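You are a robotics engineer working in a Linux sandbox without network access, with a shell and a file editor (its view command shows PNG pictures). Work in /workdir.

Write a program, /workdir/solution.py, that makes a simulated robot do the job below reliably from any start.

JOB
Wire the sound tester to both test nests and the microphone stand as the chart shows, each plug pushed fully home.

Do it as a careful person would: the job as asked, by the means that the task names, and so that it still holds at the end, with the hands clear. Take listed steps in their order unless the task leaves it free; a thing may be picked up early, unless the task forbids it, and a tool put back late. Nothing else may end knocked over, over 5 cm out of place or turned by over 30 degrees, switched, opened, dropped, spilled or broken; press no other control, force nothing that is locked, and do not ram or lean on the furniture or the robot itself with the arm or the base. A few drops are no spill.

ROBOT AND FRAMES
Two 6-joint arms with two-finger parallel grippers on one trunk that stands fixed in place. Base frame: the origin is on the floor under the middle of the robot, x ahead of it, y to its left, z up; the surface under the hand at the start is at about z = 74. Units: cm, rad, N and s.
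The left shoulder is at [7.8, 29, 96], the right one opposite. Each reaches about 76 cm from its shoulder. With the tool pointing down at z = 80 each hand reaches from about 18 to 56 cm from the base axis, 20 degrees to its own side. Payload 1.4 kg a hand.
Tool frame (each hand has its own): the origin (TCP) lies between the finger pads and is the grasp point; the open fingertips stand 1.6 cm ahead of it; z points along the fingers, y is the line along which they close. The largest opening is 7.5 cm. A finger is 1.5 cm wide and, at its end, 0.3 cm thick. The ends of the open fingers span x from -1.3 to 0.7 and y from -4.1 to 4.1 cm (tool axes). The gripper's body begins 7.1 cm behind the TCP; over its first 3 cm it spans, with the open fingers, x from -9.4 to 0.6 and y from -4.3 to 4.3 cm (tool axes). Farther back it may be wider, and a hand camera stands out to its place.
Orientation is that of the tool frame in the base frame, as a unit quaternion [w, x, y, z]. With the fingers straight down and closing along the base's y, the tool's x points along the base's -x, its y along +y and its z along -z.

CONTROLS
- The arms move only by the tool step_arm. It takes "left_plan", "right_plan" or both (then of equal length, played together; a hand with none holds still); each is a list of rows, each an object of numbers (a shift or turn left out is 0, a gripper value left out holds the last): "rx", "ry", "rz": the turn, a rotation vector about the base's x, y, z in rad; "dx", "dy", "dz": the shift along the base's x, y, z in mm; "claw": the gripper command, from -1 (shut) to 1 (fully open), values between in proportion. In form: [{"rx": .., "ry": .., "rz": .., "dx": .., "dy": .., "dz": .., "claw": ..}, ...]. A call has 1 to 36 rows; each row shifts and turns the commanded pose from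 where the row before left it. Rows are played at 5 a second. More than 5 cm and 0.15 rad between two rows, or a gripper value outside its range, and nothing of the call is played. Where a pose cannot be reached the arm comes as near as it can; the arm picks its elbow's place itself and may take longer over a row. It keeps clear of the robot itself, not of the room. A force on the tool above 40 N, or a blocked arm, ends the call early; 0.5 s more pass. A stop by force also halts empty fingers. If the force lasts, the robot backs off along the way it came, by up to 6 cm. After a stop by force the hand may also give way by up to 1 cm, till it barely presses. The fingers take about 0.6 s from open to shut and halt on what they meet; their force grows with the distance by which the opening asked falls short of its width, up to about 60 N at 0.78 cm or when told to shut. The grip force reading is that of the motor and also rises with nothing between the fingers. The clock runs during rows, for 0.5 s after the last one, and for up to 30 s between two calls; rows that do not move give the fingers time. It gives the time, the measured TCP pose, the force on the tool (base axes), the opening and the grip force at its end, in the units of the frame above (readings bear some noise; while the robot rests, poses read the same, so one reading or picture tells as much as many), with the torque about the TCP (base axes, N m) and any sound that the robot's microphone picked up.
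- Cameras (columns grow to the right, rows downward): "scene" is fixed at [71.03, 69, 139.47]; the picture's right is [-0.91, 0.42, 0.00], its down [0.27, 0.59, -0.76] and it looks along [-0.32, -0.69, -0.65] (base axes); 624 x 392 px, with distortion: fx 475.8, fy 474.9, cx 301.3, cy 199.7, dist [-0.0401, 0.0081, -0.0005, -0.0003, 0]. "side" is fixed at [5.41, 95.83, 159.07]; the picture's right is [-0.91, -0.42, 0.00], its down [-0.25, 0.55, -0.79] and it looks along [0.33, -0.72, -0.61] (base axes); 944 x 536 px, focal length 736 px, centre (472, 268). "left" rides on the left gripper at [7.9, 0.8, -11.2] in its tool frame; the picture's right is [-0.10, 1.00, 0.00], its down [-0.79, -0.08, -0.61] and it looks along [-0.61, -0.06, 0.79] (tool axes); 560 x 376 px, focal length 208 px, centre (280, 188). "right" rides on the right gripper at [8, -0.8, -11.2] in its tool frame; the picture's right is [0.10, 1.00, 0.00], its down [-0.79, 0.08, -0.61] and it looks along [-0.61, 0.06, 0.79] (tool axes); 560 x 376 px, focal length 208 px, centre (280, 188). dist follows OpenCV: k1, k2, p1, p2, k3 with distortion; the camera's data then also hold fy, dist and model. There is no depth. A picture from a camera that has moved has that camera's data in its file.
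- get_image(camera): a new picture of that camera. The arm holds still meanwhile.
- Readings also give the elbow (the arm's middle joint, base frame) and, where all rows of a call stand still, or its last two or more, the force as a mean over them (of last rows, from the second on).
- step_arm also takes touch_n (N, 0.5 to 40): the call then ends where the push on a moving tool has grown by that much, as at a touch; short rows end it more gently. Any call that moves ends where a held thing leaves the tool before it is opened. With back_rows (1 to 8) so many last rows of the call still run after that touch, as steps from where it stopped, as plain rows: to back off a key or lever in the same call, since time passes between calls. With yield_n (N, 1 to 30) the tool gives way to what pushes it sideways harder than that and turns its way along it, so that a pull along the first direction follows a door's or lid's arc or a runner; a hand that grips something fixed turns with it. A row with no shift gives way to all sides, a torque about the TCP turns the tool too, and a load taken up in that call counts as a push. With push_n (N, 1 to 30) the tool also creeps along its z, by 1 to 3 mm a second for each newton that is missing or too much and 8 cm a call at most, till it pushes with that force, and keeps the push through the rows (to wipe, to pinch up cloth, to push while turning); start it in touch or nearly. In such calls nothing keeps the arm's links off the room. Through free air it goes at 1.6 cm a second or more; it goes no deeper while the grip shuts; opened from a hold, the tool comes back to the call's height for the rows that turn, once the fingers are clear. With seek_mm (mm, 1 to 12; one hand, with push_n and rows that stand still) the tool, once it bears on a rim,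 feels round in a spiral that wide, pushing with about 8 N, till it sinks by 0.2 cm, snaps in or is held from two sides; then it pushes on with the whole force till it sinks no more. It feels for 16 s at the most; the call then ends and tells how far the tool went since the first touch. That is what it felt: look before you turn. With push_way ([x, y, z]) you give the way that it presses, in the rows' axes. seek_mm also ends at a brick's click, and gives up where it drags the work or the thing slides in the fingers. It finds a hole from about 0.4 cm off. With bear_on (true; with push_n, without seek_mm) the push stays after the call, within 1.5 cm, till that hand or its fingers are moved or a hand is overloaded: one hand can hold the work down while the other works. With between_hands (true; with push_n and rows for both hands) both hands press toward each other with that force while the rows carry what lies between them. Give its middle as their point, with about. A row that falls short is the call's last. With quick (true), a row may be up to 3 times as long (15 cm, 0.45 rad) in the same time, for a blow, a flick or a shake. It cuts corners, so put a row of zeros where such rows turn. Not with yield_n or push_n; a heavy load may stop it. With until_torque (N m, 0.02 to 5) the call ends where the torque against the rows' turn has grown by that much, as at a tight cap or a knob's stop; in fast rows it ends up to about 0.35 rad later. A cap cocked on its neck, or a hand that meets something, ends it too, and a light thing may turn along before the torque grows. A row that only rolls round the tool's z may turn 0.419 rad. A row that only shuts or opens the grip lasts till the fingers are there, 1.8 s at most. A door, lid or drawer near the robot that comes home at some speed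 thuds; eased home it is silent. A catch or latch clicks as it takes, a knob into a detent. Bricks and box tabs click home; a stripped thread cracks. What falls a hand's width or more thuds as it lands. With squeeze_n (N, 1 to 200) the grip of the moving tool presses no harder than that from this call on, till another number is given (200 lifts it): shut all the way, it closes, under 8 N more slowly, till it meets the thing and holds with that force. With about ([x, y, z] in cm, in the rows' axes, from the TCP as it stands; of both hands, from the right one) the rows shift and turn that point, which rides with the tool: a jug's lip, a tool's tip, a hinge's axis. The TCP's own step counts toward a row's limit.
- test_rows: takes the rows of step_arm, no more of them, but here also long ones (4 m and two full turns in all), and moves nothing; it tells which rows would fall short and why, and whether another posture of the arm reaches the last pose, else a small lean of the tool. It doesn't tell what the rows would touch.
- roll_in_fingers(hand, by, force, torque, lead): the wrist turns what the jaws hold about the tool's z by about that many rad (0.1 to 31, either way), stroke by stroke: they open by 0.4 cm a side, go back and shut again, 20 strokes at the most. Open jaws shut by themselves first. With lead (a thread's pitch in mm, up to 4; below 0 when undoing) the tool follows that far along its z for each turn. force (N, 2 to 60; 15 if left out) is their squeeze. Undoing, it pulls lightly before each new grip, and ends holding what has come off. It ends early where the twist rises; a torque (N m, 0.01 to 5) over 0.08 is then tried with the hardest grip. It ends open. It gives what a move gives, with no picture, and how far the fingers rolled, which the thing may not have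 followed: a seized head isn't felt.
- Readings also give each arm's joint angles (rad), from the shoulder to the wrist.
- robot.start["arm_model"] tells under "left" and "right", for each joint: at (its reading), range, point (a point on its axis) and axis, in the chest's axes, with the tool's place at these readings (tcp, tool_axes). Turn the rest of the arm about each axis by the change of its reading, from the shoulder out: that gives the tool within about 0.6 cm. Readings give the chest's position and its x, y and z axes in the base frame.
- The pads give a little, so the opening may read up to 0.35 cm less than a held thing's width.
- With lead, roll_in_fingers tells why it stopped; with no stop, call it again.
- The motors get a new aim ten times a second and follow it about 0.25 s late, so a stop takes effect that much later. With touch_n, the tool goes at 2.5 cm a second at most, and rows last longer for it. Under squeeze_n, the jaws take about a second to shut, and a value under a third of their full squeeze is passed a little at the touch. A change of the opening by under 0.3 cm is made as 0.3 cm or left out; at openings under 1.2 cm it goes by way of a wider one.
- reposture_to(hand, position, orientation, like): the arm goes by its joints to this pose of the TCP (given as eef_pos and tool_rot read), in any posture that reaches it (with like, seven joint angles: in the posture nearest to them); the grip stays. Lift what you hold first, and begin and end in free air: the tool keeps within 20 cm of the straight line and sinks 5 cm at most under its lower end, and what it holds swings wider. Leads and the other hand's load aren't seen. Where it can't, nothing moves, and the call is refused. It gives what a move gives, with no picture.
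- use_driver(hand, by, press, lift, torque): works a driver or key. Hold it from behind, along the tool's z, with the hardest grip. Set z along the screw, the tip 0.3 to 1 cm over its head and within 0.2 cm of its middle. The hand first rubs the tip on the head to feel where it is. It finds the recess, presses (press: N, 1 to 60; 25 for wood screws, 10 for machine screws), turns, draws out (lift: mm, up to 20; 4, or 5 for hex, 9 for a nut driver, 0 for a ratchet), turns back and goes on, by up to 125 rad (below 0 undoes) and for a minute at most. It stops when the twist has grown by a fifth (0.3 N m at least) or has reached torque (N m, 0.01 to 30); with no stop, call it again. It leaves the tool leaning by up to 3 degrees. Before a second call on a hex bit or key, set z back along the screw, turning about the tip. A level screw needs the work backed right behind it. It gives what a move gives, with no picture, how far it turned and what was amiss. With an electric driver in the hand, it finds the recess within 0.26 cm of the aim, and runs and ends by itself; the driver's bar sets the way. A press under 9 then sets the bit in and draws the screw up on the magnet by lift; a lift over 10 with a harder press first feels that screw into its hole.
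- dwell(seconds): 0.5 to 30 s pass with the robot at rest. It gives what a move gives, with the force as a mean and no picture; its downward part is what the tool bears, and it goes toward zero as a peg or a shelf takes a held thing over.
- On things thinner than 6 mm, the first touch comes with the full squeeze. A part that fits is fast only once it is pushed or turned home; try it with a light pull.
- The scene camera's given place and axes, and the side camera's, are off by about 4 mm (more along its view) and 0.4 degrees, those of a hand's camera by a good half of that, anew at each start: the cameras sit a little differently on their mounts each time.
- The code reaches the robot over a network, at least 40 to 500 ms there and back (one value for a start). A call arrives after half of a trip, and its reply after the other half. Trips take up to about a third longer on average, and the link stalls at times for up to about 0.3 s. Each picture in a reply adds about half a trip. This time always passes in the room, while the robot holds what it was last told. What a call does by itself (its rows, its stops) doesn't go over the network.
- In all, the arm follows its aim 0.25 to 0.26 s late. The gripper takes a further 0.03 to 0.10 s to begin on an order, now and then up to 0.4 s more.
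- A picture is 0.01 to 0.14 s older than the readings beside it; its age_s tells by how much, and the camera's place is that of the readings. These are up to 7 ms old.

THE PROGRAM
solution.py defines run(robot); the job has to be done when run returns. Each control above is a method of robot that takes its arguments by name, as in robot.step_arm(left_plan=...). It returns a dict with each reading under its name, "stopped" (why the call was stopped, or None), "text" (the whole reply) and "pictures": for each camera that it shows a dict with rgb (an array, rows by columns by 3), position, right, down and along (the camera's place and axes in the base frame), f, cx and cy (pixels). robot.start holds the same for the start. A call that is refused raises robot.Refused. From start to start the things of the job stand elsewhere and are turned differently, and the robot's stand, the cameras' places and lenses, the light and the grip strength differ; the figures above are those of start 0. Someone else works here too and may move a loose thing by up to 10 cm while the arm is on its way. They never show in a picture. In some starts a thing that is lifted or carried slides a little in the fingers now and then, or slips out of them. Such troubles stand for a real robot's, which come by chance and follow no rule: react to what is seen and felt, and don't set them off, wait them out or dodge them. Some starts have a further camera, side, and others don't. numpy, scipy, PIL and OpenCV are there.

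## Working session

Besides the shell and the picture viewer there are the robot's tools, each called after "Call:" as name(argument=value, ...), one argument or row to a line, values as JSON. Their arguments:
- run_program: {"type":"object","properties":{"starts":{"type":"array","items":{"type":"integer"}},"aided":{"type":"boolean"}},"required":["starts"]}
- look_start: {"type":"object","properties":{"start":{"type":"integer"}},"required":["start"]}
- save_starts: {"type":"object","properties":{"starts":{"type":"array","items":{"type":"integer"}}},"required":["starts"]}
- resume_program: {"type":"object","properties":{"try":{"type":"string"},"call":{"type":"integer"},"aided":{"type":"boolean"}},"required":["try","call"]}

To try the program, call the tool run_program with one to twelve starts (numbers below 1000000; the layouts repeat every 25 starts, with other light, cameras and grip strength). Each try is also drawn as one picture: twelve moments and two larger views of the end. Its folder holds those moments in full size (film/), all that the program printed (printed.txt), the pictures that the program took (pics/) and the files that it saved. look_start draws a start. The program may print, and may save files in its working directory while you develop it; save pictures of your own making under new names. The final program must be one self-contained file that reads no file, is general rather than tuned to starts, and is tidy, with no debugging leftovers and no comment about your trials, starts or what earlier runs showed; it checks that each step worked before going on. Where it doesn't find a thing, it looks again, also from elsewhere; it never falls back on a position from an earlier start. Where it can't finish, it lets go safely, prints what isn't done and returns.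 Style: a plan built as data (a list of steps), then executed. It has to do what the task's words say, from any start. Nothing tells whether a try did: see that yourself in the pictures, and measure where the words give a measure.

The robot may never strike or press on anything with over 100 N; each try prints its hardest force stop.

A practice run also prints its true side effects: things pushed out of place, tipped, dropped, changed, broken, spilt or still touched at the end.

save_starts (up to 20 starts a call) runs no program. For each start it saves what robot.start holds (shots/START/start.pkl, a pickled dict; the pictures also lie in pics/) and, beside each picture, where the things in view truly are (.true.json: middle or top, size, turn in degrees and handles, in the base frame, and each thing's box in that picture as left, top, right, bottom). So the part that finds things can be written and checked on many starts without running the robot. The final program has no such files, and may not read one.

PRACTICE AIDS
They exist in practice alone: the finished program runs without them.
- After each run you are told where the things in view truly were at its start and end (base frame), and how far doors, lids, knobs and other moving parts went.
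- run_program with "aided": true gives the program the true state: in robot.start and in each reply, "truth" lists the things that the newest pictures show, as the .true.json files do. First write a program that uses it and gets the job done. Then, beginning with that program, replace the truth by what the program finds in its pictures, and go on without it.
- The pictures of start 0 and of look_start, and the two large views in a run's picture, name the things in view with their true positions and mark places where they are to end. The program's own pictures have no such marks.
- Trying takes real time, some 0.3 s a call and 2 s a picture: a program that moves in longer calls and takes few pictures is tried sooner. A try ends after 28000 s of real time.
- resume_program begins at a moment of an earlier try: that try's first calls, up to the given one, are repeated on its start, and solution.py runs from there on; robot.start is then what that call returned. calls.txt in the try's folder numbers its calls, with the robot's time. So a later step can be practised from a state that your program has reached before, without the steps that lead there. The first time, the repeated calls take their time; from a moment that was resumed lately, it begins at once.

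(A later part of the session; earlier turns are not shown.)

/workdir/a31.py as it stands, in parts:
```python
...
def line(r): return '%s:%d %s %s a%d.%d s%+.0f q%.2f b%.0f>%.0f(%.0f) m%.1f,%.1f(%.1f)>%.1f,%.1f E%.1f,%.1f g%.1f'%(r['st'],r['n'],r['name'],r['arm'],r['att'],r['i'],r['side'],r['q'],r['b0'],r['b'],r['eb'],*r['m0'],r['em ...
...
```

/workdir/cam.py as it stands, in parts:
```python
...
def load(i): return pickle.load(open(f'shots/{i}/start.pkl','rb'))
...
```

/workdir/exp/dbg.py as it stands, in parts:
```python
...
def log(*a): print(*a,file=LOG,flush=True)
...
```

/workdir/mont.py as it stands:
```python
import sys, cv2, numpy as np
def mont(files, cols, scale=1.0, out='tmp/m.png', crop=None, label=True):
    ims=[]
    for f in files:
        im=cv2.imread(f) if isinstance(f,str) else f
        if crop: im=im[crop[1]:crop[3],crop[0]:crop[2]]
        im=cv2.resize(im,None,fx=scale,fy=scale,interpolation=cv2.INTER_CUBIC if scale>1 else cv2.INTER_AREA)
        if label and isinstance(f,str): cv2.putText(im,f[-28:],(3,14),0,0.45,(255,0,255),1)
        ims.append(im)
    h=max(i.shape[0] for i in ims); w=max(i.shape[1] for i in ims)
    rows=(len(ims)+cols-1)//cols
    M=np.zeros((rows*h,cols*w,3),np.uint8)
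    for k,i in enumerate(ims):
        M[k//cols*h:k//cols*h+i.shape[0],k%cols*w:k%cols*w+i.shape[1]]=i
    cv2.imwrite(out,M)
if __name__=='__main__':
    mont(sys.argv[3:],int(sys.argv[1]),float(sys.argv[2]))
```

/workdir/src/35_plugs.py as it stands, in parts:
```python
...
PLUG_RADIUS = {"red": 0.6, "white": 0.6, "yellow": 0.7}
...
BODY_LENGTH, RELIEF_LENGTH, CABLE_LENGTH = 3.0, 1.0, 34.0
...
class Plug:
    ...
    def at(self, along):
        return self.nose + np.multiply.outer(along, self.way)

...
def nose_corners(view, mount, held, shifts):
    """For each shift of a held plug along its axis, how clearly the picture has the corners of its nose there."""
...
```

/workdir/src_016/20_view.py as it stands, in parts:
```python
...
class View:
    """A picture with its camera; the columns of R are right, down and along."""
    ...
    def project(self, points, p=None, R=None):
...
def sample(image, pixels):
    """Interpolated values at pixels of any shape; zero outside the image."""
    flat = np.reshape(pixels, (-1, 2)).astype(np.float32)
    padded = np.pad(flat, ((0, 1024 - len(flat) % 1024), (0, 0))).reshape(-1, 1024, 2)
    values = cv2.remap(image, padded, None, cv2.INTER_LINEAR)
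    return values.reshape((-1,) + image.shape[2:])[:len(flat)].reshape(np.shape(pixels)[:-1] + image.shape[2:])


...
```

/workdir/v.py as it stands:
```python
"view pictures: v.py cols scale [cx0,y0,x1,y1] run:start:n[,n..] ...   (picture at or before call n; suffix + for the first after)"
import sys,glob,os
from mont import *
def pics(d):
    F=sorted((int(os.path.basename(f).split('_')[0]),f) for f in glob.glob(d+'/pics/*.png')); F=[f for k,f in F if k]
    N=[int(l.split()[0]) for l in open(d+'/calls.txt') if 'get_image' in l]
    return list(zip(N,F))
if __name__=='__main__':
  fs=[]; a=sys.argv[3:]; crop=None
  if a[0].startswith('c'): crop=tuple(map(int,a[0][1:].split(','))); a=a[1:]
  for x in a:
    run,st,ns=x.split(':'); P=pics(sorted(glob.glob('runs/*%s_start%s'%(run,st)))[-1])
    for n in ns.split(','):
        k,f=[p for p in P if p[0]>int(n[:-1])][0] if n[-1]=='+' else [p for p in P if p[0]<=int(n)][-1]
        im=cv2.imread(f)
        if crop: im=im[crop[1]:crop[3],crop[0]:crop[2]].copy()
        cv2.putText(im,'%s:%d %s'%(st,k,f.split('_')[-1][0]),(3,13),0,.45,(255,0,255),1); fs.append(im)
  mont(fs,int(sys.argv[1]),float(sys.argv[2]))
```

```bash
cd /workdir && python3 v.py 3 2.2 c160,90,400,290 017:38:826,832,835,1463,1466,1468; grep -n "TEXT" runs/017_start38/out.txt | head -40; cat runs/017_start38/printed.txt | tail -30
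```

```text
53:     TEXT 150 heard: snap
80:     TEXT 199 heard: snap
106:     TEXT 249 heard: snap
127:     TEXT 295 heard: snap
162:     TEXT 369 heard: snap
185:     TEXT 415 heard: snap
307:     TEXT 748 heard: snap
386:     TEXT 932 heard: snap
405:     TEXT 990 heard: pop
418:     TEXT 1039 heard: pop
440:     TEXT 1083 heard: snap
467:     TEXT 1145 heard: snap
515:     TEXT 1266 heard: snap
528:     TEXT 1300 heard: pop
546:     TEXT 1340 heard: snap
yellow lead: the plug won't tilt in the fingers
white lead: the plug won't tilt in the fingers
white lead: the pin doesn't find the hole
white lead: the plug won't tilt in the fingers
white lead: the fingers can't get down to the plug
white lead: the plug doesn't snap in
white lead: the fingers can't get down to the plug
white lead: the plug doesn't snap in
white lead: the plug doesn't snap in
white lead: the plug doesn't snap in
white lead: the plug doesn't snap in
white lead: the plug won't tilt in the fingers
white lead: the plug doesn't snap in
white lead: the plug doesn't snap in
Not done: join tester AUDIO 2 to nest 2 AUDIO
```

View /workdir/tmp/m.png

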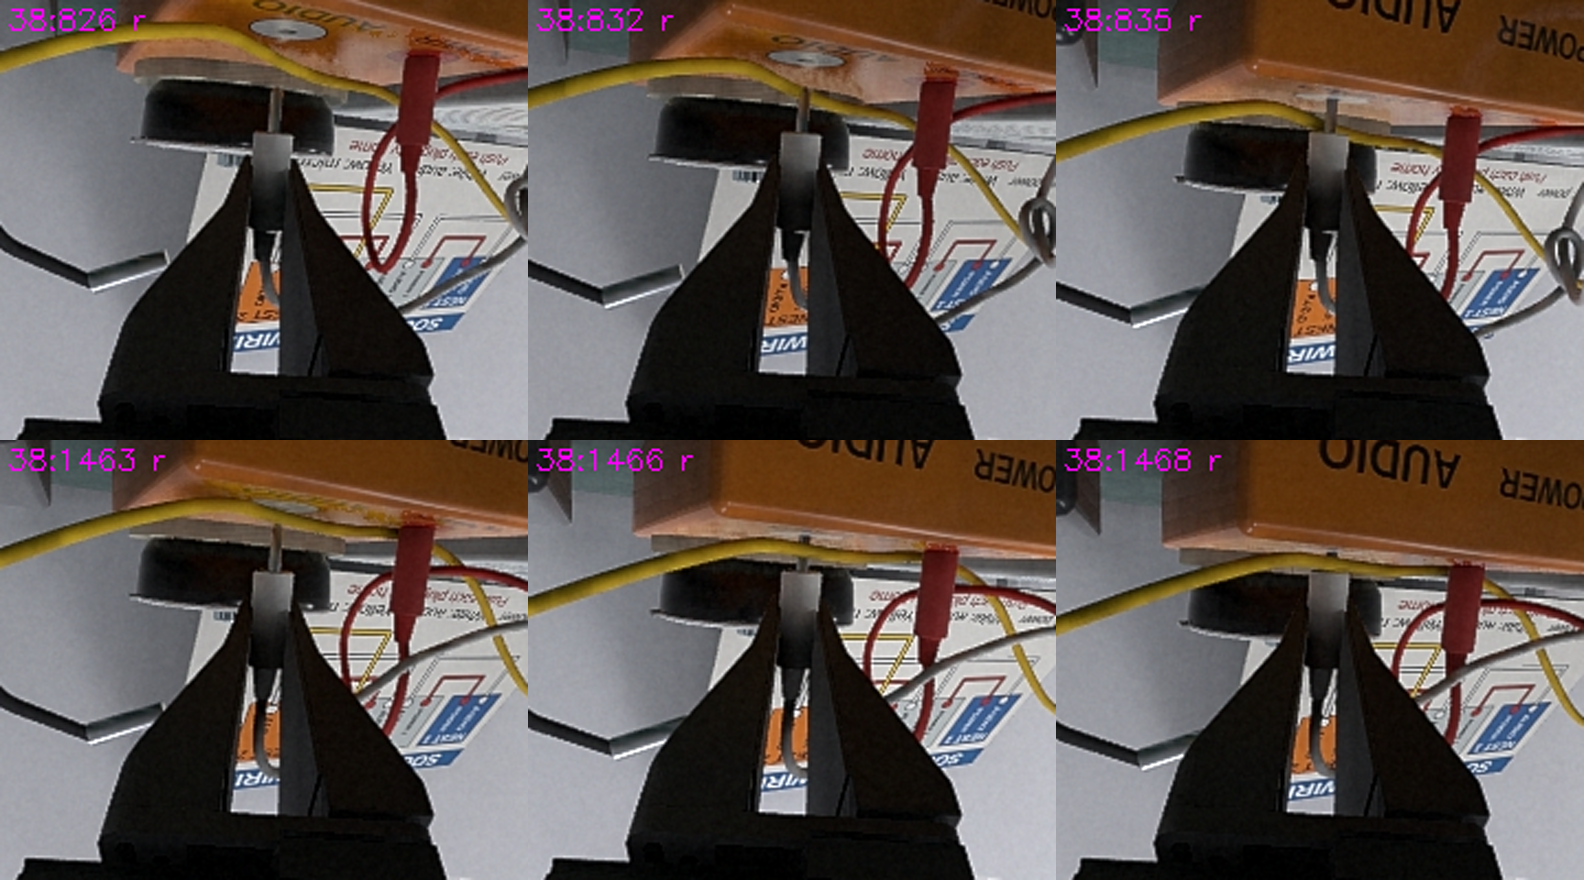

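```bash
cd /workdir && grep -n "survey\|^==" runs/017_start38/out.txt | cut -c1-260 | head -60
```

```text
1:  survey 2 [np.float64(0.91), np.float64(0.82)] #12 y (-20,-39,-1)1.0 (-20,-33,-1)1.0 | r (-27,-23,-21)1.0 (-25,-18,-20)1.0 | r (-17,25,-10)1.0 (-16,30,-10)1.0 | w (-26,-9,18)1.0 (-27,-4,18)1.0 | w (-23,8,-7)1.0 (-23,3,-6)1.0
2:  survey 1 [np.float64(0.91)] #14 y (-20,-38,-1)1.0 (-20,-33,-1)1.0 | r (-27,-23,-21)1.0 (-25,-18,-20)1.0 | r (-17,25,-10)1.0 (-16,30,-10)1.0 | w (-26,-9,19)1.0 (-27,-4,18)0.9 | w (-23,8,-7)0.9 (-23,3,-6)1.0
3:== stand MIC t=27 crowd [0.02 0.03]
19:  survey 1 [np.float64(0.95)] #80 y (-25,-38,-5)1.0 (-20,-33,-35)0.9 | r (-27,-23,-21)1.0 (-25,-18,-20)1.0 | r (-17,25,-10)1.0 (-16,30,-10)1.0 | w (-26,-9,19)1.0 (-27,-4,18)1.0 | w (-23,8,-7)0.9 (-23,3,-6)1.0
20:== stand MIC t=131 crowd [0.   0.04]
58:  survey 1 [np.float64(0.91)] #158 y (-18,-32,-18)1.0 | r (-27,-23,-21)1.0 (-25,-18,-20)1.0 | r (-17,25,-10)1.0 (-16,30,-10)1.0 | w (-26,-9,18)1.0 (-27,-4,18)1.0 | w (-23,8,-7)0.9 (-23,3,-7)1.0
59:== tester MIC t=247 crowd [0.]
85:  survey 2 [np.float64(0.9), np.float64(0.87)] #209 r (-27,-23,-20)1.0 (-25,-18,-20)1.0 | r (-17,25,-10)1.0 (-16,30,-10)1.0 | w (-26,-9,19)1.0 (-27,-4,17)1.0 | w (-23,8,-7)1.0 (-23,3,-6)1.0
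86:== nest 2 POWER t=346 crowd [0.   0.01]
111:  survey 2 [np.float64(0.92), np.float64(0.83)] #259 r (-21,-16,1)1.0 | r (-17,25,-11)1.0 (-16,30,-10)1.0 | w (-26,-9,19)1.0 (-27,-4,18)1.0 | w (-23,8,-7)1.0 (-23,3,-7)1.0
112:== tester POWER 2 t=428 crowd [0.02]
132:  survey 1 [np.float64(0.81)] #303 r (-17,25,-11)1.0 (-16,30,-10)1.0 | w (-26,-9,18)0.9 (-27,-4,18)0.9 | w (-23,8,-7)1.0 (-23,3,-8)0.9
133:== nest 1 POWER t=507 crowd [0.02 0.  ]
167:  survey 1 [np.float64(0.84)] #377 r (-17,25,-8)1.0 | w (-26,-9,19)0.9 (-27,-4,18)0.9 | w (-23,8,-7)1.0 (-23,3,-9)0.9
168:== tester POWER 1 t=623 crowd [0.01]
190:  survey 1 [np.float64(0.83)] #423 w (-26,-9,18)1.0 (-27,-4,18)1.0 | w (-23,8,-6)0.9 (-23,3,-6)1.0
191:== tester AUDIO 2 t=704 crowd [0.01 0.04]
207:  survey 1 [np.float64(0.88)] #487 w (-21,-7,-17)1.0 (-17,-12,-10)0.9 | w (-23,8,-10)0.9 (-21,3,-23)0.9
208:== tester AUDIO 2 t=812 crowd [0.06 0.04]
272:  survey 1 [np.float64(0.84)] #648 w (-23,-3,60)1.0 (-8,-8,71)0.9 | w (-23,8,-7)0.9 (-22,3,-21)0.8
273:== tester AUDIO 2 t=1029 crowd [0.04 0.03]
289:  survey 1 [np.float64(0.85)] #711 w (-24,0,66)0.9 (-8,-7,80)0.9 | w (-23,8,-10)0.9 (-21,3,-2)0.7
290:== tester AUDIO 2 t=1138 crowd [0.11 0.01]
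312:  survey 1 [np.float64(0.85)] #757 w (-8,-7,38)0.9 | w (-23,8,-10)0.9 (-18,5,-17)0.9
313:== nest 2 AUDIO t=1224 crowd [0.]
319:  survey 1 [np.float64(0.86)] #777 w (-8,-7,38)0.9 | w (-23,8,-9)0.9 (-19,5,-15)1.0
320:== nest 2 AUDIO t=1264 crowd [0.]
326:  survey 1 [np.float64(0.86)] #797 w (-16,-14,25)0.9 | w (-20,7,-30)0.9 (-13,1,132)0.7
327:== nest 2 AUDIO t=1307 crowd [0.02]
360:  survey 6 [np.float64(0.67), np.float64(0.88), np.float64(0.88), np.float64(0.86), np.float64(0.82), np.float64(0.81)] #875 w (-20,-18,28)0.0 | w (-7,-5,-72)0.9 (-17,-19,-26)1.0
361:== tester AUDIO 1 t=1448 crowd [0. 0.]
391:  survey 6 [np.float64(0.78), np.float64(0.83), np.float64(0.89), np.float64(0.9), np.float64(0.83), np.float64(0.78)] #951 w (-20,-18,28)0.0 | w (-4,-2,-88)0.8
392:== nest 1 AUDIO t=1574 crowd [0.21]
397:  survey 6 [np.float64(0.85), np.float64(0.84), np.float64(0.91), np.float64(0.89), np.float64(0.83), np.float64(0.76)] #974 w (-20,-18,28)0.0 | w (-4,-2,-87)0.7
398:== nest 2 AUDIO t=1615 crowd [0.]
399:== unplug tester AUDIO 2
407:  survey 6 [np.float64(0.85), np.float64(0.82), np.float64(0.9), np.float64(0.93), np.float64(0.85), np.float64(0.78)] #1009 w (-24,19,-45)0.0 (-4,1,50)0.8 | w (-4,0,-25)0.9
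408:== tester AUDIO 2 t=1690 crowd [0.   0.11]
410:  survey 5 [np.float64(0.83), np.float64(0.86), np.float64(0.91), np.float64(0.89), np.float64(0.85)] #1022 w (-16,16,-155)0.9 (-4,1,50)0.8 | w (-4,0,-27)0.9
411:== nest 1 AUDIO t=1712 crowd [0.27]
412:== unplug tester AUDIO 1
420:  survey 1 [np.float64(0.79)] #1047 w (-20,3,-70)0.9 (-16,8,65)1.0 | w (-22,19,44)0.9 (-19,12,78)1.0
421:== nest 1 AUDIO t=1767 crowd [0.07 0.1 ]
445:  survey 3 [np.float64(0.84), np.float64(0.84), np.float64(0.87)] #1096 w (-5,21,48)0.7 (-11,17,27)0.9 | w (-17,7,-54)0.9
446:== tester AUDIO 1 t=1855 crowd [0.]
475:  survey 4 [np.float64(0.83), np.float64(0.86), np.float64(0.86), np.float64(0.87)] #1168 w (-5,21,43)0.6 (-11,17,27)0.9
476:== tester AUDIO 2 t=1979 crowd [0. 0.]
482:  survey 4 [np.float64(0.82), np.float64(0.83), np.float64(0.86), np.float64(0.86)] #1189 w (-5,21,43)0.7 (-10,17,27)0.9
483:== tester AUDIO 2 t=2014 crowd [0. 0.]
489:  survey 2 [np.float64(0.84), np.float64(0.85)] #1209 w (-4,33,-53)0.9 (-18,11,18)1.0
490:== tester AUDIO 2 t=2051 crowd [0.   0.01]
520:  survey 6 [np.float64(0.84), np.float64(0.87), np.float64(0.88), np.float64(0.88), np.float64(0.86), np.float64(0.8)] #1286 w (-4,33,-53)0.0
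521:== nest 2 AUDIO t=2173 crowd [0.]
522:== unplug tester AUDIO 2
530:  survey 1 [np.float64(0.86)] #1308 w (-22,19,-57)0.8 (-18,8,61)0.9
531:== tester AUDIO 2 t=2227 crowd [0.   0.04]
551:  survey 1 [np.float64(0.83)] #1349 w (-19,9,-2)0.9
552:== nest 2 AUDIO t=2304 crowd [0.]
558:  survey 1 [np.float64(0.85)] #1368 w (-15,-15,35)1.0
559:== nest 2 AUDIO t=2345 crowd [0.01]
```

```bash
cd /workdir && sed -n 209,240p runs/017_start38/out.txt | cut -c1-180; python3 v.py 3 2.2 c160,90,400,290 017:38:516,518,523,535,550,560
```

```text
   inspect [np.float64(0.83), np.float64(0.76)] [True, True] #492 w(-21.0,-7.3,-17)0.97 err [0.   0.01 0.06] 0 tilt 90 est 89.5
   roll left 0.0 False #492 w(-21.0,-7.3,-17)0.97 err [0.   0.01 0.06] 0 tilt 90 est 89.5
    above #494 w(-20.9,-7.3,-17)0.85 err [0.16 0.   0.06] 0 tilt 90 est 89.5 crowd 0.02
    contact [-0.12  0.03 -0.17] [0.3, 0.9, 10.3] rise 0.07 open 2.38
    shut 1.08
     before #502 q0.74 w beta 0.1 (0.8) mid [0.19 0.94] ([-0.17  0.89]) op 1.08 edge [-1.81  4.01] F [ 4.  1. -1.] gap -0.00
     pressed #510 q0.66 w beta 30.4 (29.0) mid [0.24 1.03] ([-0.17  0.76]) op 1.15 edge [-2.17 -0.19] F [ 5.  2. -7.] gap 0.03
      F 0 q0.77 seen [-6.27  0.04  3.09] #514 sh 0.00 e14 op 1.08 rd [-6.27  0.04  3.09] F [ 2. -1. -2.] rot [-0.1  1.9 -0.4] | true-est [ 0.05  0.03 -0.48] tilt 1
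     after #514 q0.77 w beta 29.0 (29.0) mid [0.22 1.05] ([-0.17  0.76]) op 1.08
      F 0 q0.67 seen [-0.31  0.19  1.44] #516 sh 0.00 e14 op 1.08 rd [-0.31  0.19  1.44] F [-3.  1.  2.] rot [0.2 0.5 0.3] | true-est [ 0.11 -0.03 -0.44] tilt 1
      F 0 q0.66 seen [0.13 0.04 1.1 ] #518 sh 0.00 e15 op 1.08 rd [0.13 0.04 1.1 ] F [-3. -1.  1.] rot [-0.3 -0.2 -0.3] | true-est [ 0.1  -0.06 -0.5 ] tilt 1
     peck -0.00 from [ 0.16 -0.07  0.47]
      F 6 q0.67 seen [0.57 0.12 0.47] #521 sh 0.00 e15 op 1.08 rd [0.34 0.07 0.33] F [-5.  1. 12.] rot [ 0.  -1.5  0.1] | true-est [-0.04  0.08 -0.46] tilt 3
      F 0 q0.65 seen [-0.13  0.24  0.55] #525 sh 0.00 e14 op 1.08 rd [-0.13  0.24  0.55] F [ 2.  0. -1.] rot [0.  0.5 0.3] | true-est [ 0.12 -0.02 -0.45] tilt 1
      F 0 q0.65 seen [ 0.3  -0.2   0.85] #527 sh 0.00 e14 op 1.08 rd [ 0.3  -0.2   0.85] F [-1. -0.  1.] rot [-0.3 -0.8 -0.2] | true-est [ 0.17 -0.07 -0.45] tilt 2
      F 0 q0.66 seen [ 0.14 -0.19  0.68] #529 sh 0.00 e13 op 1.08 rd [ 0.14 -0.19  0.68] F [ 1.  1. -3.] rot [ 0.2 -0.3 -0.1] | true-est [ 0.09 -0.04 -0.48] tilt 1
      F 0 q0.63 seen [ 0.02 -0.03  0.55] #531 sh 0.00 e15 op 1.08 rd [ 0.02 -0.03  0.55] F [ 1. -0. -2.] rot [ 0.   0.1 -0.3] | true-est [ 0.11 -0.02 -0.45] tilt 1
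     peck -0.00 from [-0.12 -0.    0.33]
      F 6 q0.67 seen [-0.1  -0.03  0.33] #534 sh 0.00 e15 op 1.08 rd [-0.21  0.05  0.17] F [-10.  -0.  16.] rot [ 0.1 -0.6 -0.1] | true-est [ 0.13  0.03 -0.43] tilt 2
      F 0 q0.64 seen [-0.06 -0.03  0.76] #538 sh 0.00 e15 op 1.08 rd [-0.06 -0.03  0.76] F [-4.  0.  1.] rot [ 0.   0.4 -0.2] | true-est [ 0.08 -0.06 -0.46] tilt 0
     peck 0.12 from [0.32 0.04 0.48]
      F 6 q0.65 seen [0.51 0.03 0.47] #541 sh 0.00 e15 op 1.08 rd [0.34 0.1  0.33] F [-5. -1. 12.] rot [-0.1 -1.2 -0.3] | true-est [ 0.08 -0.02 -0.47] tilt 2
      F 0 q0.65 seen [0.08 0.02 0.58] #545 sh 0.00 e15 op 1.08 rd [0.08 0.02 0.58] F [ 3. -0.  0.] rot [-0.1  0.5  0.2] | true-est [ 0.12 -0.03 -0.48] tilt 0
     peck 0.12 from [ 0.17 -0.03  0.55]
      F 6 q0.67 seen [ 0.53 -0.16  0.47] #548 sh 0.00 e15 op 1.08 rd [ 0.42 -0.09  0.31] F [-6.  0. 11.] rot [-0.2 -1.5 -0.1] | true-est [ 0.16 -0.02 -0.47] tilt 2
      F 0 q0.66 seen [ 0.02 -0.07  0.44] #552 sh 0.00 e15 op 1.08 rd [ 0.02 -0.07  0.44] F [ 2.  1. -1.] rot [ 0.3  0.2 -0.2] | true-est [ 0.11  0.03 -0.44] tilt 1
      F 0 q0.67 seen [ 0.3  -0.07  0.65] #554 sh 0.00 e16 op 1.08 rd [ 0.3  -0.07  0.65] F [-3.  0.  2.] rot [-0.1 -0.6 -0.3] | true-est [ 0.09  0.   -0.45] tilt 1
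      F 0 q0.65 seen [0.11 0.05 0.47] #556 sh 0.00 e15 op 1.08 rd [0.11 0.05 0.47] F [-0.  1. -1.] rot [ 0.  -0.1 -0.1] | true-est [ 0.08  0.03 -0.47] tilt 1
     peck 0.12 from [0.09 0.23 0.44]
      F 6 q0.65 seen [0.56 0.04 0.46] #559 sh 0.00 e15 op 1.08 rd [0.38 0.24 0.31] F [-5. -1. 12.] rot [ 0.1 -1.3 -0.2] | true-est [ 0.05 -0.02 -0.46] tilt 2
      F 0 q0.65 seen [0.15 0.08 0.48] #563 sh 0.00 e15 op 1.08 rd [0.15 0.08 0.48] F [ 3.  0. -1.] rot [-0.   0.6 -0.1] | true-est [ 0.14 -0.06 -0.48] tilt 0
      F 0 q0.66 seen [0.16 0.07 0.57] #565 sh 0.00 e15 op 1.08 rd [0.16 0.07 0.57] F [ 0. -1.  1.] rot [ 0.  -0.1  0.2] | true-est [ 0.07 -0.09 -0.47] tilt 1
```

View /workdir/tmp/m.png

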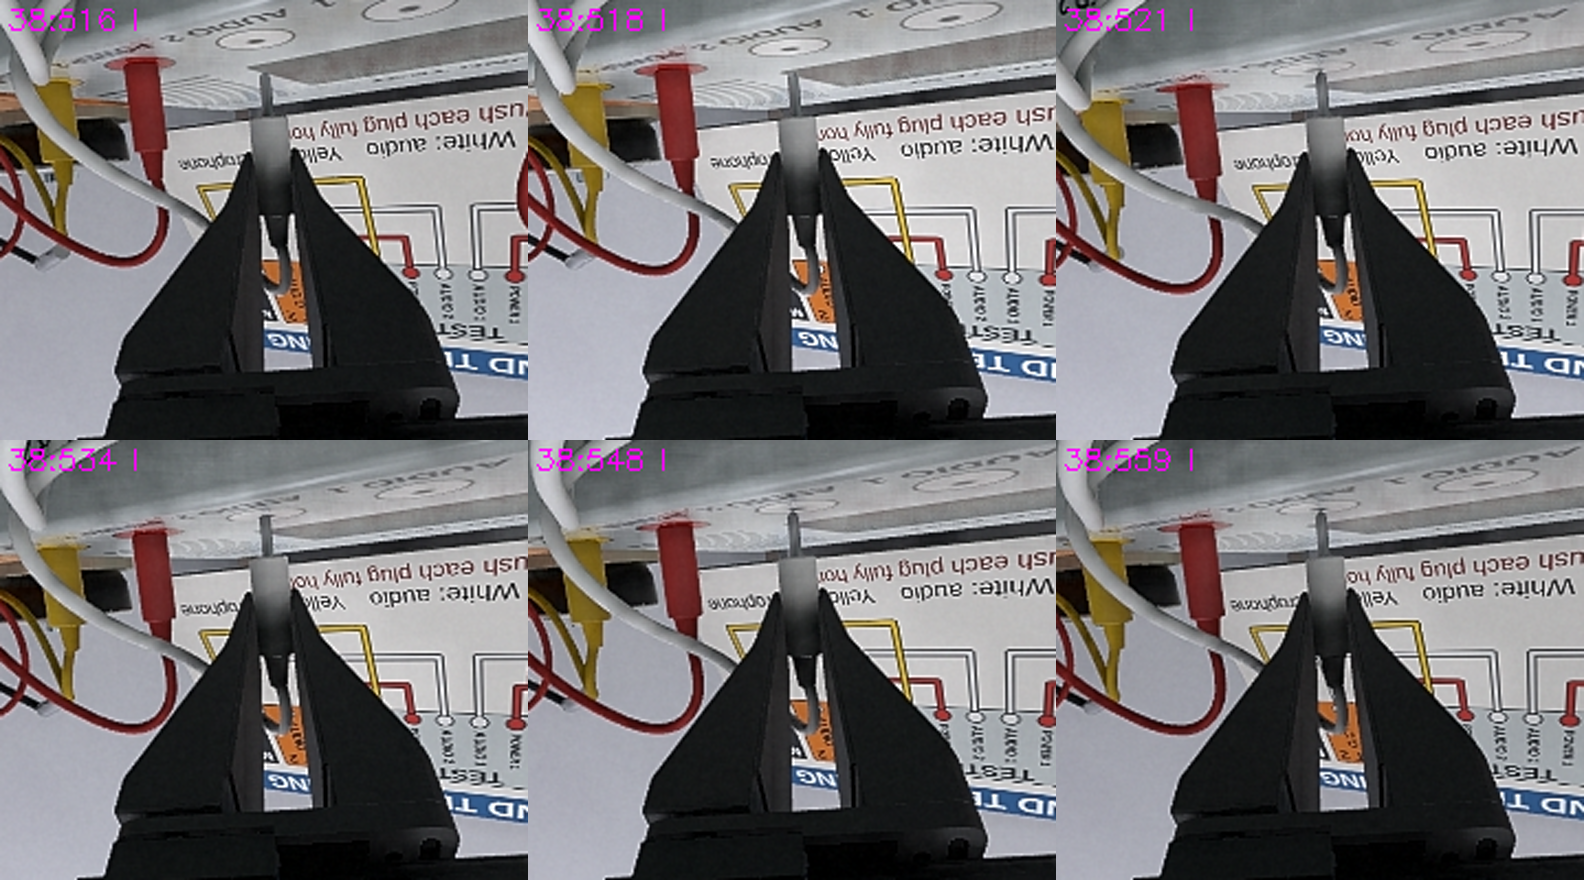

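```bash
cd /workdir && cat a28.py; cat dev.py; nproc; free -g | head -2
```

```text
"socket crops with truth: covered or empty"
from dev import *
import v as V, sys
D=[]
for d in sorted(glob.glob('runs/01[345]_start*')):
    K=pickle.load(open(d+'/keep.pkl','rb')); P=dict(V.pics(d))
    for k in K:
        if k['q']<.6 or k['opening']<2 or k['n'] not in P or k['o'] is None: continue
        f=P[k['n']]; data=json.load(open(f[:-4]+'.json')); data['rgb']=cv2.imread(f)[...,::-1]
        view=None
        for s,(b,y,c) in SOCKETS.items():
            pl=socket_place(s); r=k['p']-pl; dist=np.linalg.norm(r); el=np.degrees(np.arcsin(r[2]/dist))
            if dist>30 or el<25: continue
            if view is None:
                view=View(data)
                for part in gripper_parts(k['opening']): cv2.fillConvexPoly(view.free,cv2.convexHull(view.project(part,*k['mount']).astype(np.int32)),0)
                view.free=cv2.erode(view.free,np.ones((5,5))); view.p,view.R=k['p'],k['R']
            g=np.stack(np.broadcast_arrays(np.linspace(-1.5,1.5,31)[:,None],np.linspace(-1.5,1.5,31)[None],0),-1)+pl
            if not view.sees(g[9:22,9:22]).all(): continue
            T=[np.linalg.norm(np.array(t['centre'])-k['o']-pl-UP*(4-PIN_LENGTH[c])/2) for t in k['truth'] if t['name']==c+' plug']
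            D.append(dict(d=d,n=k['n'],s=s,c=c,dist=dist,el=el,dy=r[1],full=min(T+[9])<.6,rgb=sample(view.rgb,view.project(g))))
pickle.dump(D,open('tmp/sock.pkl','wb')); print(len(D),sum(x['full'] for x in D))
import glob, pickle, json, numpy as np
np.set_printoptions(precision=2,suppress=True,linewidth=220)
log=lambda *a:None
for _f in sorted(glob.glob('/workdir/src/*.py')): exec(compile(open(_f).read(),_f,'exec'))
from mont import mont
from cam import load, truth
def origin(i):
    t=[x for x in truth(i) if 'speaker' in x['name']][0]['centre']
    return np.array([t[0]-10.8,t[1]-22 if t[1]>5 else t[1]+22,74.])
def draw(view,s=2,extra=None):
    im=cv2.resize(view.rgb[...,::-1].astype(np.uint8),None,fx=s,fy=s,interpolation=cv2.INTER_CUBIC)
    im[cv2.resize(view.free,None,fx=s,fy=s)<.5]//=2
    e=visible_edges(view)
    for P,col in (((e[0] if e else None),(255,0,255)),(extra,(0,255,0))):
        if P is not None:
            for u in view.project(P): cv2.circle(im,tuple(np.round(((u+.5)*s-.5)*8).astype(int).tolist()),7,col,-1,cv2.LINE_AA,3)
    return im
2
               total        used        free      shared  buff/cache   available
Mem:               3           0           3           0           0           3
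```

```bash
cd /workdir && cat > a35.py <<'E'
"dataset of held plugs: strips along the expected axis"
from dev import *
import v as V, sys, re
D=[]
for d in sorted(sum((glob.glob('runs/%s_start*'%r) for r in sys.argv[1:]),[])):
    K={k['n']:k for k in pickle.load(open(d+'/keep.pkl','rb'))}; P=dict(V.pics(d))
    for bi,b in enumerate(open(d+'/out.txt').read().split('== ')[1:]):
        m=re.search(r'after #\d+ q\S+ (\w) beta \S+ \((\S+)\) mid \[.*?\] \(\[(.*?)\]\)',b)
        if not m: continue
        col={'r':'red','w':'white','y':'yellow'}[m.group(1)]; be=np.radians(float(m.group(2))); x,z=map(float,m.group(3).split())
        way=np.array([np.cos(be),0,np.sin(be)]); ex=Plug(col,np.array([x,0,z])+way*1.5,way)
        for j,m in enumerate(list(re.finditer(r'F 0 q.*? #(\d+) sh (\S+) e(\d+).*true-est \[(.*?)\] tilt (\d+)',b))[:5]):
            n=int(m.group(1)); e=np.array(m.group(4).split(),float)
            if n not in K: continue
            D.append(dict(d=d,b=bi,j=j,n=n,f=P[n],mount=K[n]['mount'],nose=ex.nose,way=way,c=col,sh=float(m.group(2)),true=float(m.group(2))-e[2],e=e,name=b.split(' t=')[0]))
pickle.dump(D,open('tmp/held.pkl','wb')); print(len(D))
for c in PLUG_RADIUS:
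    t=np.array([x['true'] for x in D if x['c']==c and x['j']==1]); e=np.array([x['true']-x['sh'] for x in D if x['c']==c and x['j']==2])
    print(c,len(t),'true shift pct',np.percentile(t,[0,5,25,50,75,95,100]),'err',np.percentile(e,[0,5,25,50,75,95,100]))
E
python3 a35.py 017
```

```text
601
red 48 true shift pct [-0.06  0.02  0.1   0.14  0.19  0.27  0.33] err [-0.1  -0.1  -0.05 -0.02  0.01  0.04  0.1 ]
white 73 true shift pct [-0.2  -0.08  0.05  0.12  0.22  0.42  0.47] err [-0.15 -0.09 -0.04  0.    0.04  0.16  0.5 ]
yellow 24 true shift pct [-0.08 -0.08  0.03  0.1   0.13  0.27  0.31] err [-0.08 -0.06 -0.04 -0.    0.04  0.07  0.08]
```

```bash
cd /workdir && cat > a36.py <<'E'
from dev import *
D=pickle.load(open('tmp/held.pkl','rb'))
def view_of(x):
    data=json.load(open(x['f'][:-4]+'.json')); data['rgb']=cv2.imread(x['f'])[...,::-1]; return View(data)
if __name__=='__main__':
  W=[x for x in D if x['c']=='white' and x['j']<2]
  bad=[x for x in W if abs(x['sh']-x['true'])>.2]
  print(len(W),len(bad))
  ims=[]
  for x in bad[:26]+[x for x in D if x['c']!='white'][::60][:4]:
    v=view_of(x); ex=Plug(x['c'],x['nose'],x['way'])
    S=np.arange(2.2,-4.8,-.035); A=np.arange(-1.4,1.4,.035)
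    g=ex.at(S)[:,None]+A[None,:,None]*np.array([0,1,0])
    im=sample(v.rgb,v.project(g,*x['mount']))[...,::-1].astype(np.uint8).copy()
    for s,c in ((x['true'],(0,255,0)),(x['true']-3,(0,255,0)),(x['sh'],(0,0,255))):
        r=int((2.2-s)/.035); cv2.line(im,(0,r),(8,r),c)
    ims.append(im)
  mont(ims,10,1.8)
E
python3 a36.py
```

```text
146 40
```

View /workdir/tmp/m.png

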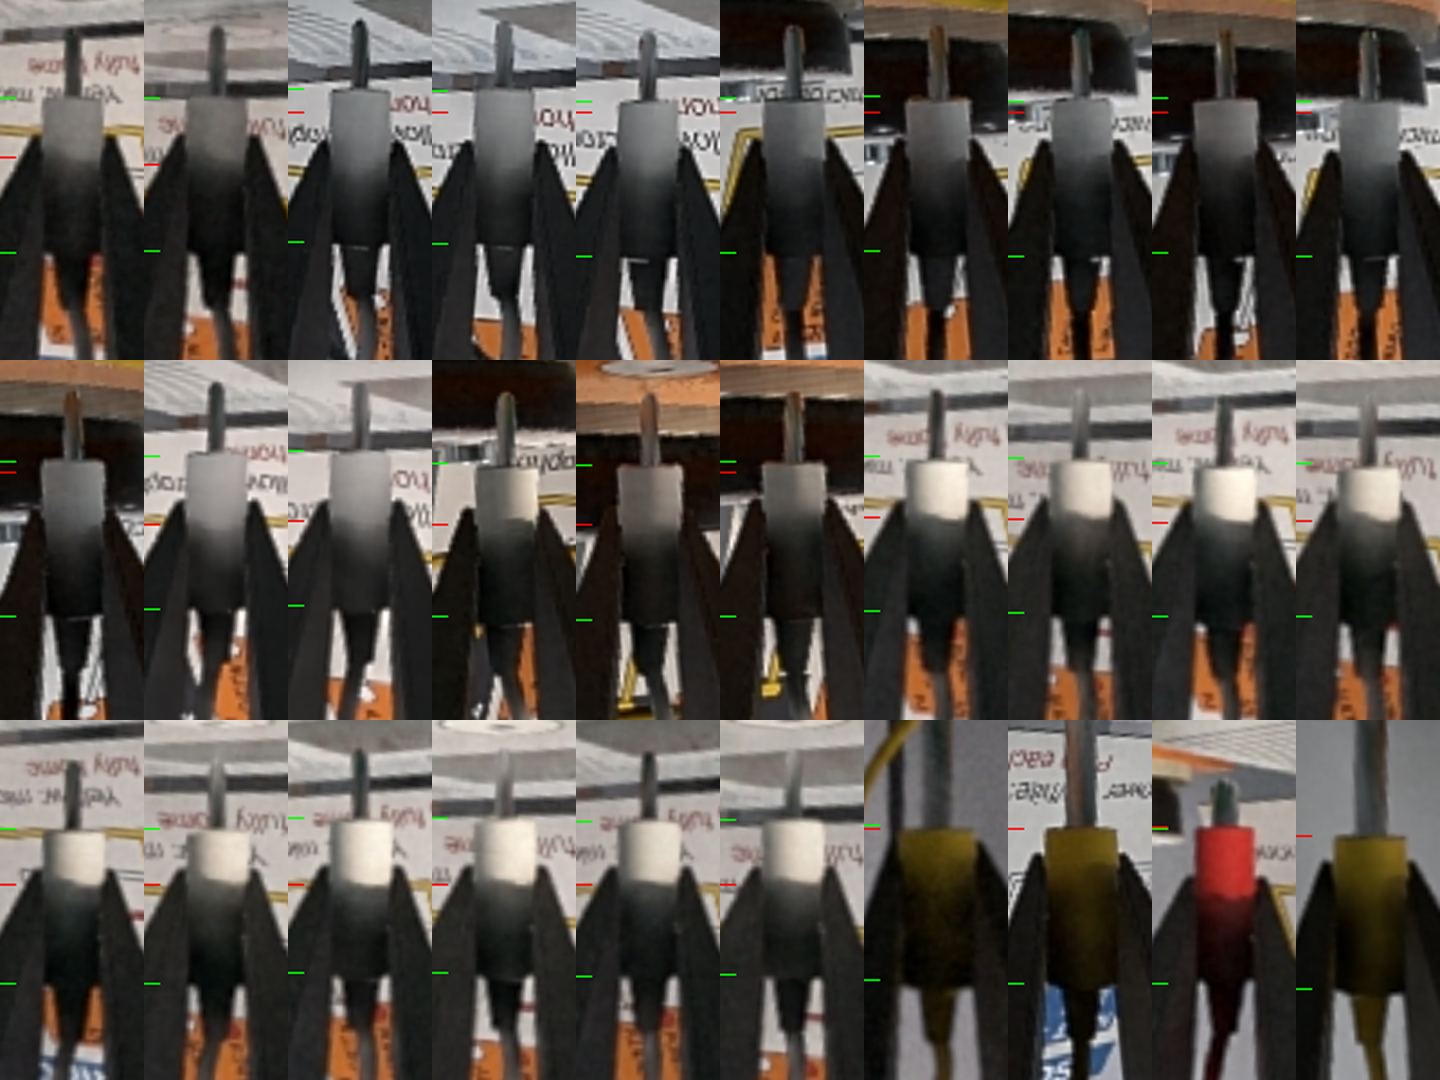

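```bash
cd /workdir && cat > a37.py <<'E'
from a36 import *
S=np.arange(-1.0,1.2,.025)
def rear_corners(view, mount, held, shifts):
    def light(along, aside):
        return sample(view.lab[..., 0], view.project(held.at(shifts - BODY_LENGTH + along) + [0, aside, 0], *mount))
    aside = PLUG_RADIUS[held.colour] - 0.15
    return np.mean([np.log((light(-reach, side * aside) + 10) / (light(reach, side * aside) + 10))
                    for side, reach in itertools.product((-1, 1), (0.06, 0.12, 0.2))], 0)
R=[]
for x in D:
    v=view_of(x); ex=Plug(x['c'],x['nose'],x['way'])
    x['r']=rear_corners(v,x['mount'],ex,S); x['no']=nose_corners(v,x['mount'],ex,S)
pickle.dump(D,open('tmp/held2.pkl','wb'))
for c in PLUG_RADIUS:
  for j in (0,1,2):
    X=[x for x in D if x['c']==c and min(x['j'],2)==j]
    e=np.array([S[x['r'].argmax()]-x['true'] for x in X]); m=np.array([x['r'].max() for x in X])
    print(c,j,len(X),np.percentile(e,[0,2,10,50,90,98,100]),np.percentile(m,[0,2,10,50,90]))
E
python3 a37.py
```

```text
red 0 48 [-0.07 -0.06 -0.03  0.05  0.09  0.12  0.15] [0.88 1.06 1.44 1.69 1.9 ]
red 1 48 [-0.08 -0.07 -0.03  0.03  0.08  0.1   0.1 ] [0.87 1.06 1.45 1.68 1.96]
red 2 97 [-0.06 -0.06 -0.02  0.03  0.09  0.12  0.14] [1.01 1.28 1.51 1.77 2.04]
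white 0 73 [-0.14 -0.13 -0.1   0.    0.07  0.12  0.17] [0.34 1.1  1.2  1.52 1.76]
white 1 73 [-0.15 -0.14 -0.07 -0.01  0.07  0.12  0.13] [1.01 1.16 1.28 1.6  1.85]
white 2 151 [-0.18 -0.14 -0.07  0.    0.08  0.11  0.14] [0.9  1.15 1.25 1.58 1.87]
yellow 0 24 [-0.13 -0.13 -0.1  -0.03  0.03  0.09  0.12] [1.19 1.23 1.4  1.55 1.75]
yellow 1 24 [-0.18 -0.15 -0.1   0.01  0.06  0.14  0.15] [0.96 0.97 1.13 1.46 1.77]
yellow 2 63 [-0.13 -0.12 -0.09 -0.02  0.08  0.11  0.12] [0.95 0.96 1.2  1.47 1.75]
```

```bash
cd /workdir && python3 att.py 017 46,58,59; grep -h "final" runs/017_start46/out.txt | cut -c1-150
```

```text
46 TP2 l-0.3 #181 (-23.4,-15.6,9) t90 c0.2 o1.09  
46 N2A r #401 (-21.8,-6.3,-4) t89 cr0.10 c-0.2 o1.08 b27g-0.0 |sh-1.00 e45 x-0.06 t1 pk0  ! is held too near its nose
46 TA1 l #486 (-17.4,3.5,25) t89 c-0.1 o1.08 b29g0.0 |sh-0.90 e33 x-0.13 t1 pk0  ! is held too near its nose
46 TA1 l #524 (-21.4,0.7,2) t89 c-0.1 o1.08 b29g0.0 |sh-0.92 e33 x-0.1 t1 pk0  ! is held too near its nose
46 TA1 l #564 (-15.9,7.3,-39) t90 c-0.1 o1.06 b29g0.0 |sh-1.00 e17 x0.01 t3 pk0  ! is held too near its nose
46 TA1 l #603 (-17.8,5.7,40) t91 c-0.1 o1.08 b29g0.0 |sh-1.00 e37 x-0.04 t1 pk0  ! is held too near its nose
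46 TA1 l #641 (-21.0,8.2,12) t89 c-0.1 o1.06 b32g0.0 |sh-1.00 e33 x-0.08 t2 pk0  ! is held too near its nose
46 TA1 l #678 (-25.5,8.3,14) t90 c0.6 o0.00  ! there is no plug between the fingers
46 N1A l #754 (-19.8,5.7,22) t89 c-0.1 o1.08 b27g0.1 |sh-1.00 e55 x0.08 t1 pk0  ! is held too near its nose
46 N1A l-0.3 #797 (-21.2,0.8,39) t90 c0.0 o1.06 b30g0.3 b36g0.0 |sh0.48 e60 x0.29 t7 pk8 F15 OK 
46 TA2 l #926 (-22.0,-5.1,-11) t90  ! isn't where it was
46 TA2 REL lP #951 (-18.9,-5.8,167) t90>(-16,-10,14)  ! isn't where it was
46 TA2 REL l-0.3P #976 (-19.1,-5.8,167) t90>(-16,-10,14)  ! isn't where it was
46 unplugN2A  o1.09  TEXT 998 heard: pop
46 TA2   
46 TA2   
46 clean 10
58 standMIC r #14 (-17.8,-39.5,20) t89 c-0.1 o1.29 b30g-0.0 b30g-0.0 b30g-0.0 b30g-0.0 b34g-0.1 b34g-0.1  ! won't tilt in the fingers
58 TMIC r-0.3 #148 (-19.9,-34.3,11) t88 cr0.10 c-0.1 o1.33  STOP 164  14 (right hand):  40 N ;!  14 (right hand):  40 N 
58 TMIC r #180 (-19.1,-29.8,13) t87 c-0.1 o1.29 b31g0.0 b31g0.0 b31g0.0 b31g0.0 b32g0.0 |sh0.30 e41 x0.28 t5 pk5 F15 OK 
58 TA1 l #561 (-27.3,10.5,13) t89 c-0.1 o1.04 b30g0.0 |sh0.00 e17 x-0.02 t1 pk14  ! the pin doesn't find the hole
58 TA1 l #711 (-19.0,4.0,30) t89 c-0.2 o1.07 b15g0.6 b15g0.6 b16g0.6 b15g0.6 b16g0.6 b16g0.6  ! won't tilt in the fingers
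58 N1A l0.3 #845 (-12.3,11.6,-2) t90 c-0.2 o1.04 b32g0.2 |sh0.10 e12 x-0.09 t4 pk0  STOP 870  4 (left hand):  40 N ;!  4 (left hand):  40 N ;STOP 872  7 (left hand):  40 N 
58 clean 9
59 TMIC r #86 (-17.3,-30.0,-25) t91 c0.0 o1.30 b30g0.1 b30g0.1 b30g0.1 b30g0.1 b29g0.1 b30g0.1  ! won't tilt in the fingers
59 TMIC r #148 (-19.1,-24.3,-2) t87 c-0.0 o1.30 b24g0.1 b25g0.1 b25g0.1 b25g0.1 b25g0.1 b24g0.1  ! won't tilt in the fingers
59 TMIC r #206 (-18.2,-28.2,8) t85 c0.0 o1.33 b23g0.1 b23g0.1 b29g0.1 b29g0.1 b29g0.1 b29g0.1  ! won't tilt in the fingers
59 TMIC r #272 (-19.4,-31.9,21) t86 c-0.0 o1.30 b29g0.1 b28g0.1 b29g0.1 b28g0.1 b28g0.1 b28g0.1  ! won't tilt in the fingers
59 TMIC r #334 (-20.1,-36.2,30) t86 c-0.1 o1.30 b24g0.1 b24g0.1 b25g0.1 b26g0.1 b26g0.1 b26g0.1  ! won't tilt in the fingers
59 TMIC r-0.3 #399 (-20.6,-31.7,24) t86 c0.1 o1.33 b30g0.1 |sh0.05 e39 x0.37 t3 pk9 F15 OK 
59 TA2 l #693 (-28.7,2.5,16) t88  ! isn't where it was
59 TA2 l-0.3 #706 (-27.2,-2.6,17) t90 c0.1 o1.08 b37g0.1 |sh0.00 e20 x0.21 t8 pk8 F30  ! doesn't snap in
59 TA2 l #850 (-18.8,9.9,81) t95 c-0.0 o1.04 b31g0.1 |sh0.03 e18 x0.16 t4 pk4 F15 OK 
59 N2A   
59 N1A l0.3 #975 (-12.2,7.5,-1) t73 c-0.0  ! can't get down to the plug
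59 N1A REL l0.6 #992 (-12.2,7.4,-1) t75>(-20,8,0) c-0.0 o1.08  
59 N1A l #1013 (-18.0,7.7,1) t81 c0.0 o1.08 b29g0.1 b29g0.1 b30g0.1 b30g0.1 b30g0.1 b30g0.1  ! won't tilt in the fingers
59 N1A l #1079 (-16.5,5.4,15) t84 c0.0 o1.08 b25g0.2 b25g0.1 b26g0.1 b26g0.1 b26g0.1 b27g0.1  ! won't tilt in the fingers
59 N1A l-0.3 #1139 (-17.5,8.1,6) t82 c0.1 o1.08 b36g0.1 |sh0.00 e36 x0.49 t8 pk14  ! the pin doesn't find the hole
59 N1A REL r #1314 (-18.3,8.1,9) t86>(-20,4,0) c0.0 o1.08  
59 N2A r0.3 #1344 (-7.2,-6.0,62) t90 cr0.11 c-0.0 o1.08 b10g0.1 b10g0.1 b13g0.1 |sh0.13 e22 x-0.8 t13 pk9 F30  STOP 1480  12 (right hand):  45 N ;! doesn't snap in
59 N1A l-0.3 #1557 (-17.6,4.5,17) t86 c0.1 o1.08 b35g0.1 |sh0.00 e37 x0.36 t6 pk8 F18 OK 
59 clean 7
  final ('tester MIC', 'stand MIC') #734 0.79 [0.04, 0.13]
  final ('tester POWER 2', 'nest 2 POWER') #737 0.79 [0.14, 0.15]
  final ('tester POWER 1', 'nest 1 POWER') #740 0.74 [0.12, -0.01]
  final ('tester AUDIO 2', 'nest 2 AUDIO') #743 0.79 [0.71, 0.11]
  final ('tester AUDIO 2', 'nest 2 AUDIO') #745 0.77 [0.32]
  final ('tester AUDIO 1', 'nest 1 AUDIO') #748 0.72 [-0.01]
  final ('tester MIC', 'stand MIC') #898 0.78 [0.01, 0.19]
  final ('tester POWER 2', 'nest 2 POWER') #900 0.78 [0.13, 0.11]
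  final ('tester POWER 1', 'nest 1 POWER') #903 0.72 [0.24, -0.01]
  final ('tester AUDIO 2', 'nest 2 AUDIO') #906 0.77 [0.63, 0.13]
  final ('tester AUDIO 2', 'nest 2 AUDIO') #908 0.77 [0.6]
  final ('tester AUDIO 1', 'nest 1 AUDIO') #1076 0.69 [-0.01, 0.17]
  final ('tester MIC', 'stand MIC') #1078 0.79 [0.03, 0.08]
  final ('tester POWER 2', 'nest 2 POWER') #1081 0.79 [0.03, 0.14]
  final ('tester POWER 1', 'nest 1 POWER') #1084 0.75 [0.31, -0.01]
  final ('tester AUDIO 2', 'nest 2 AUDIO') #1087 0.78 [0.16]
```

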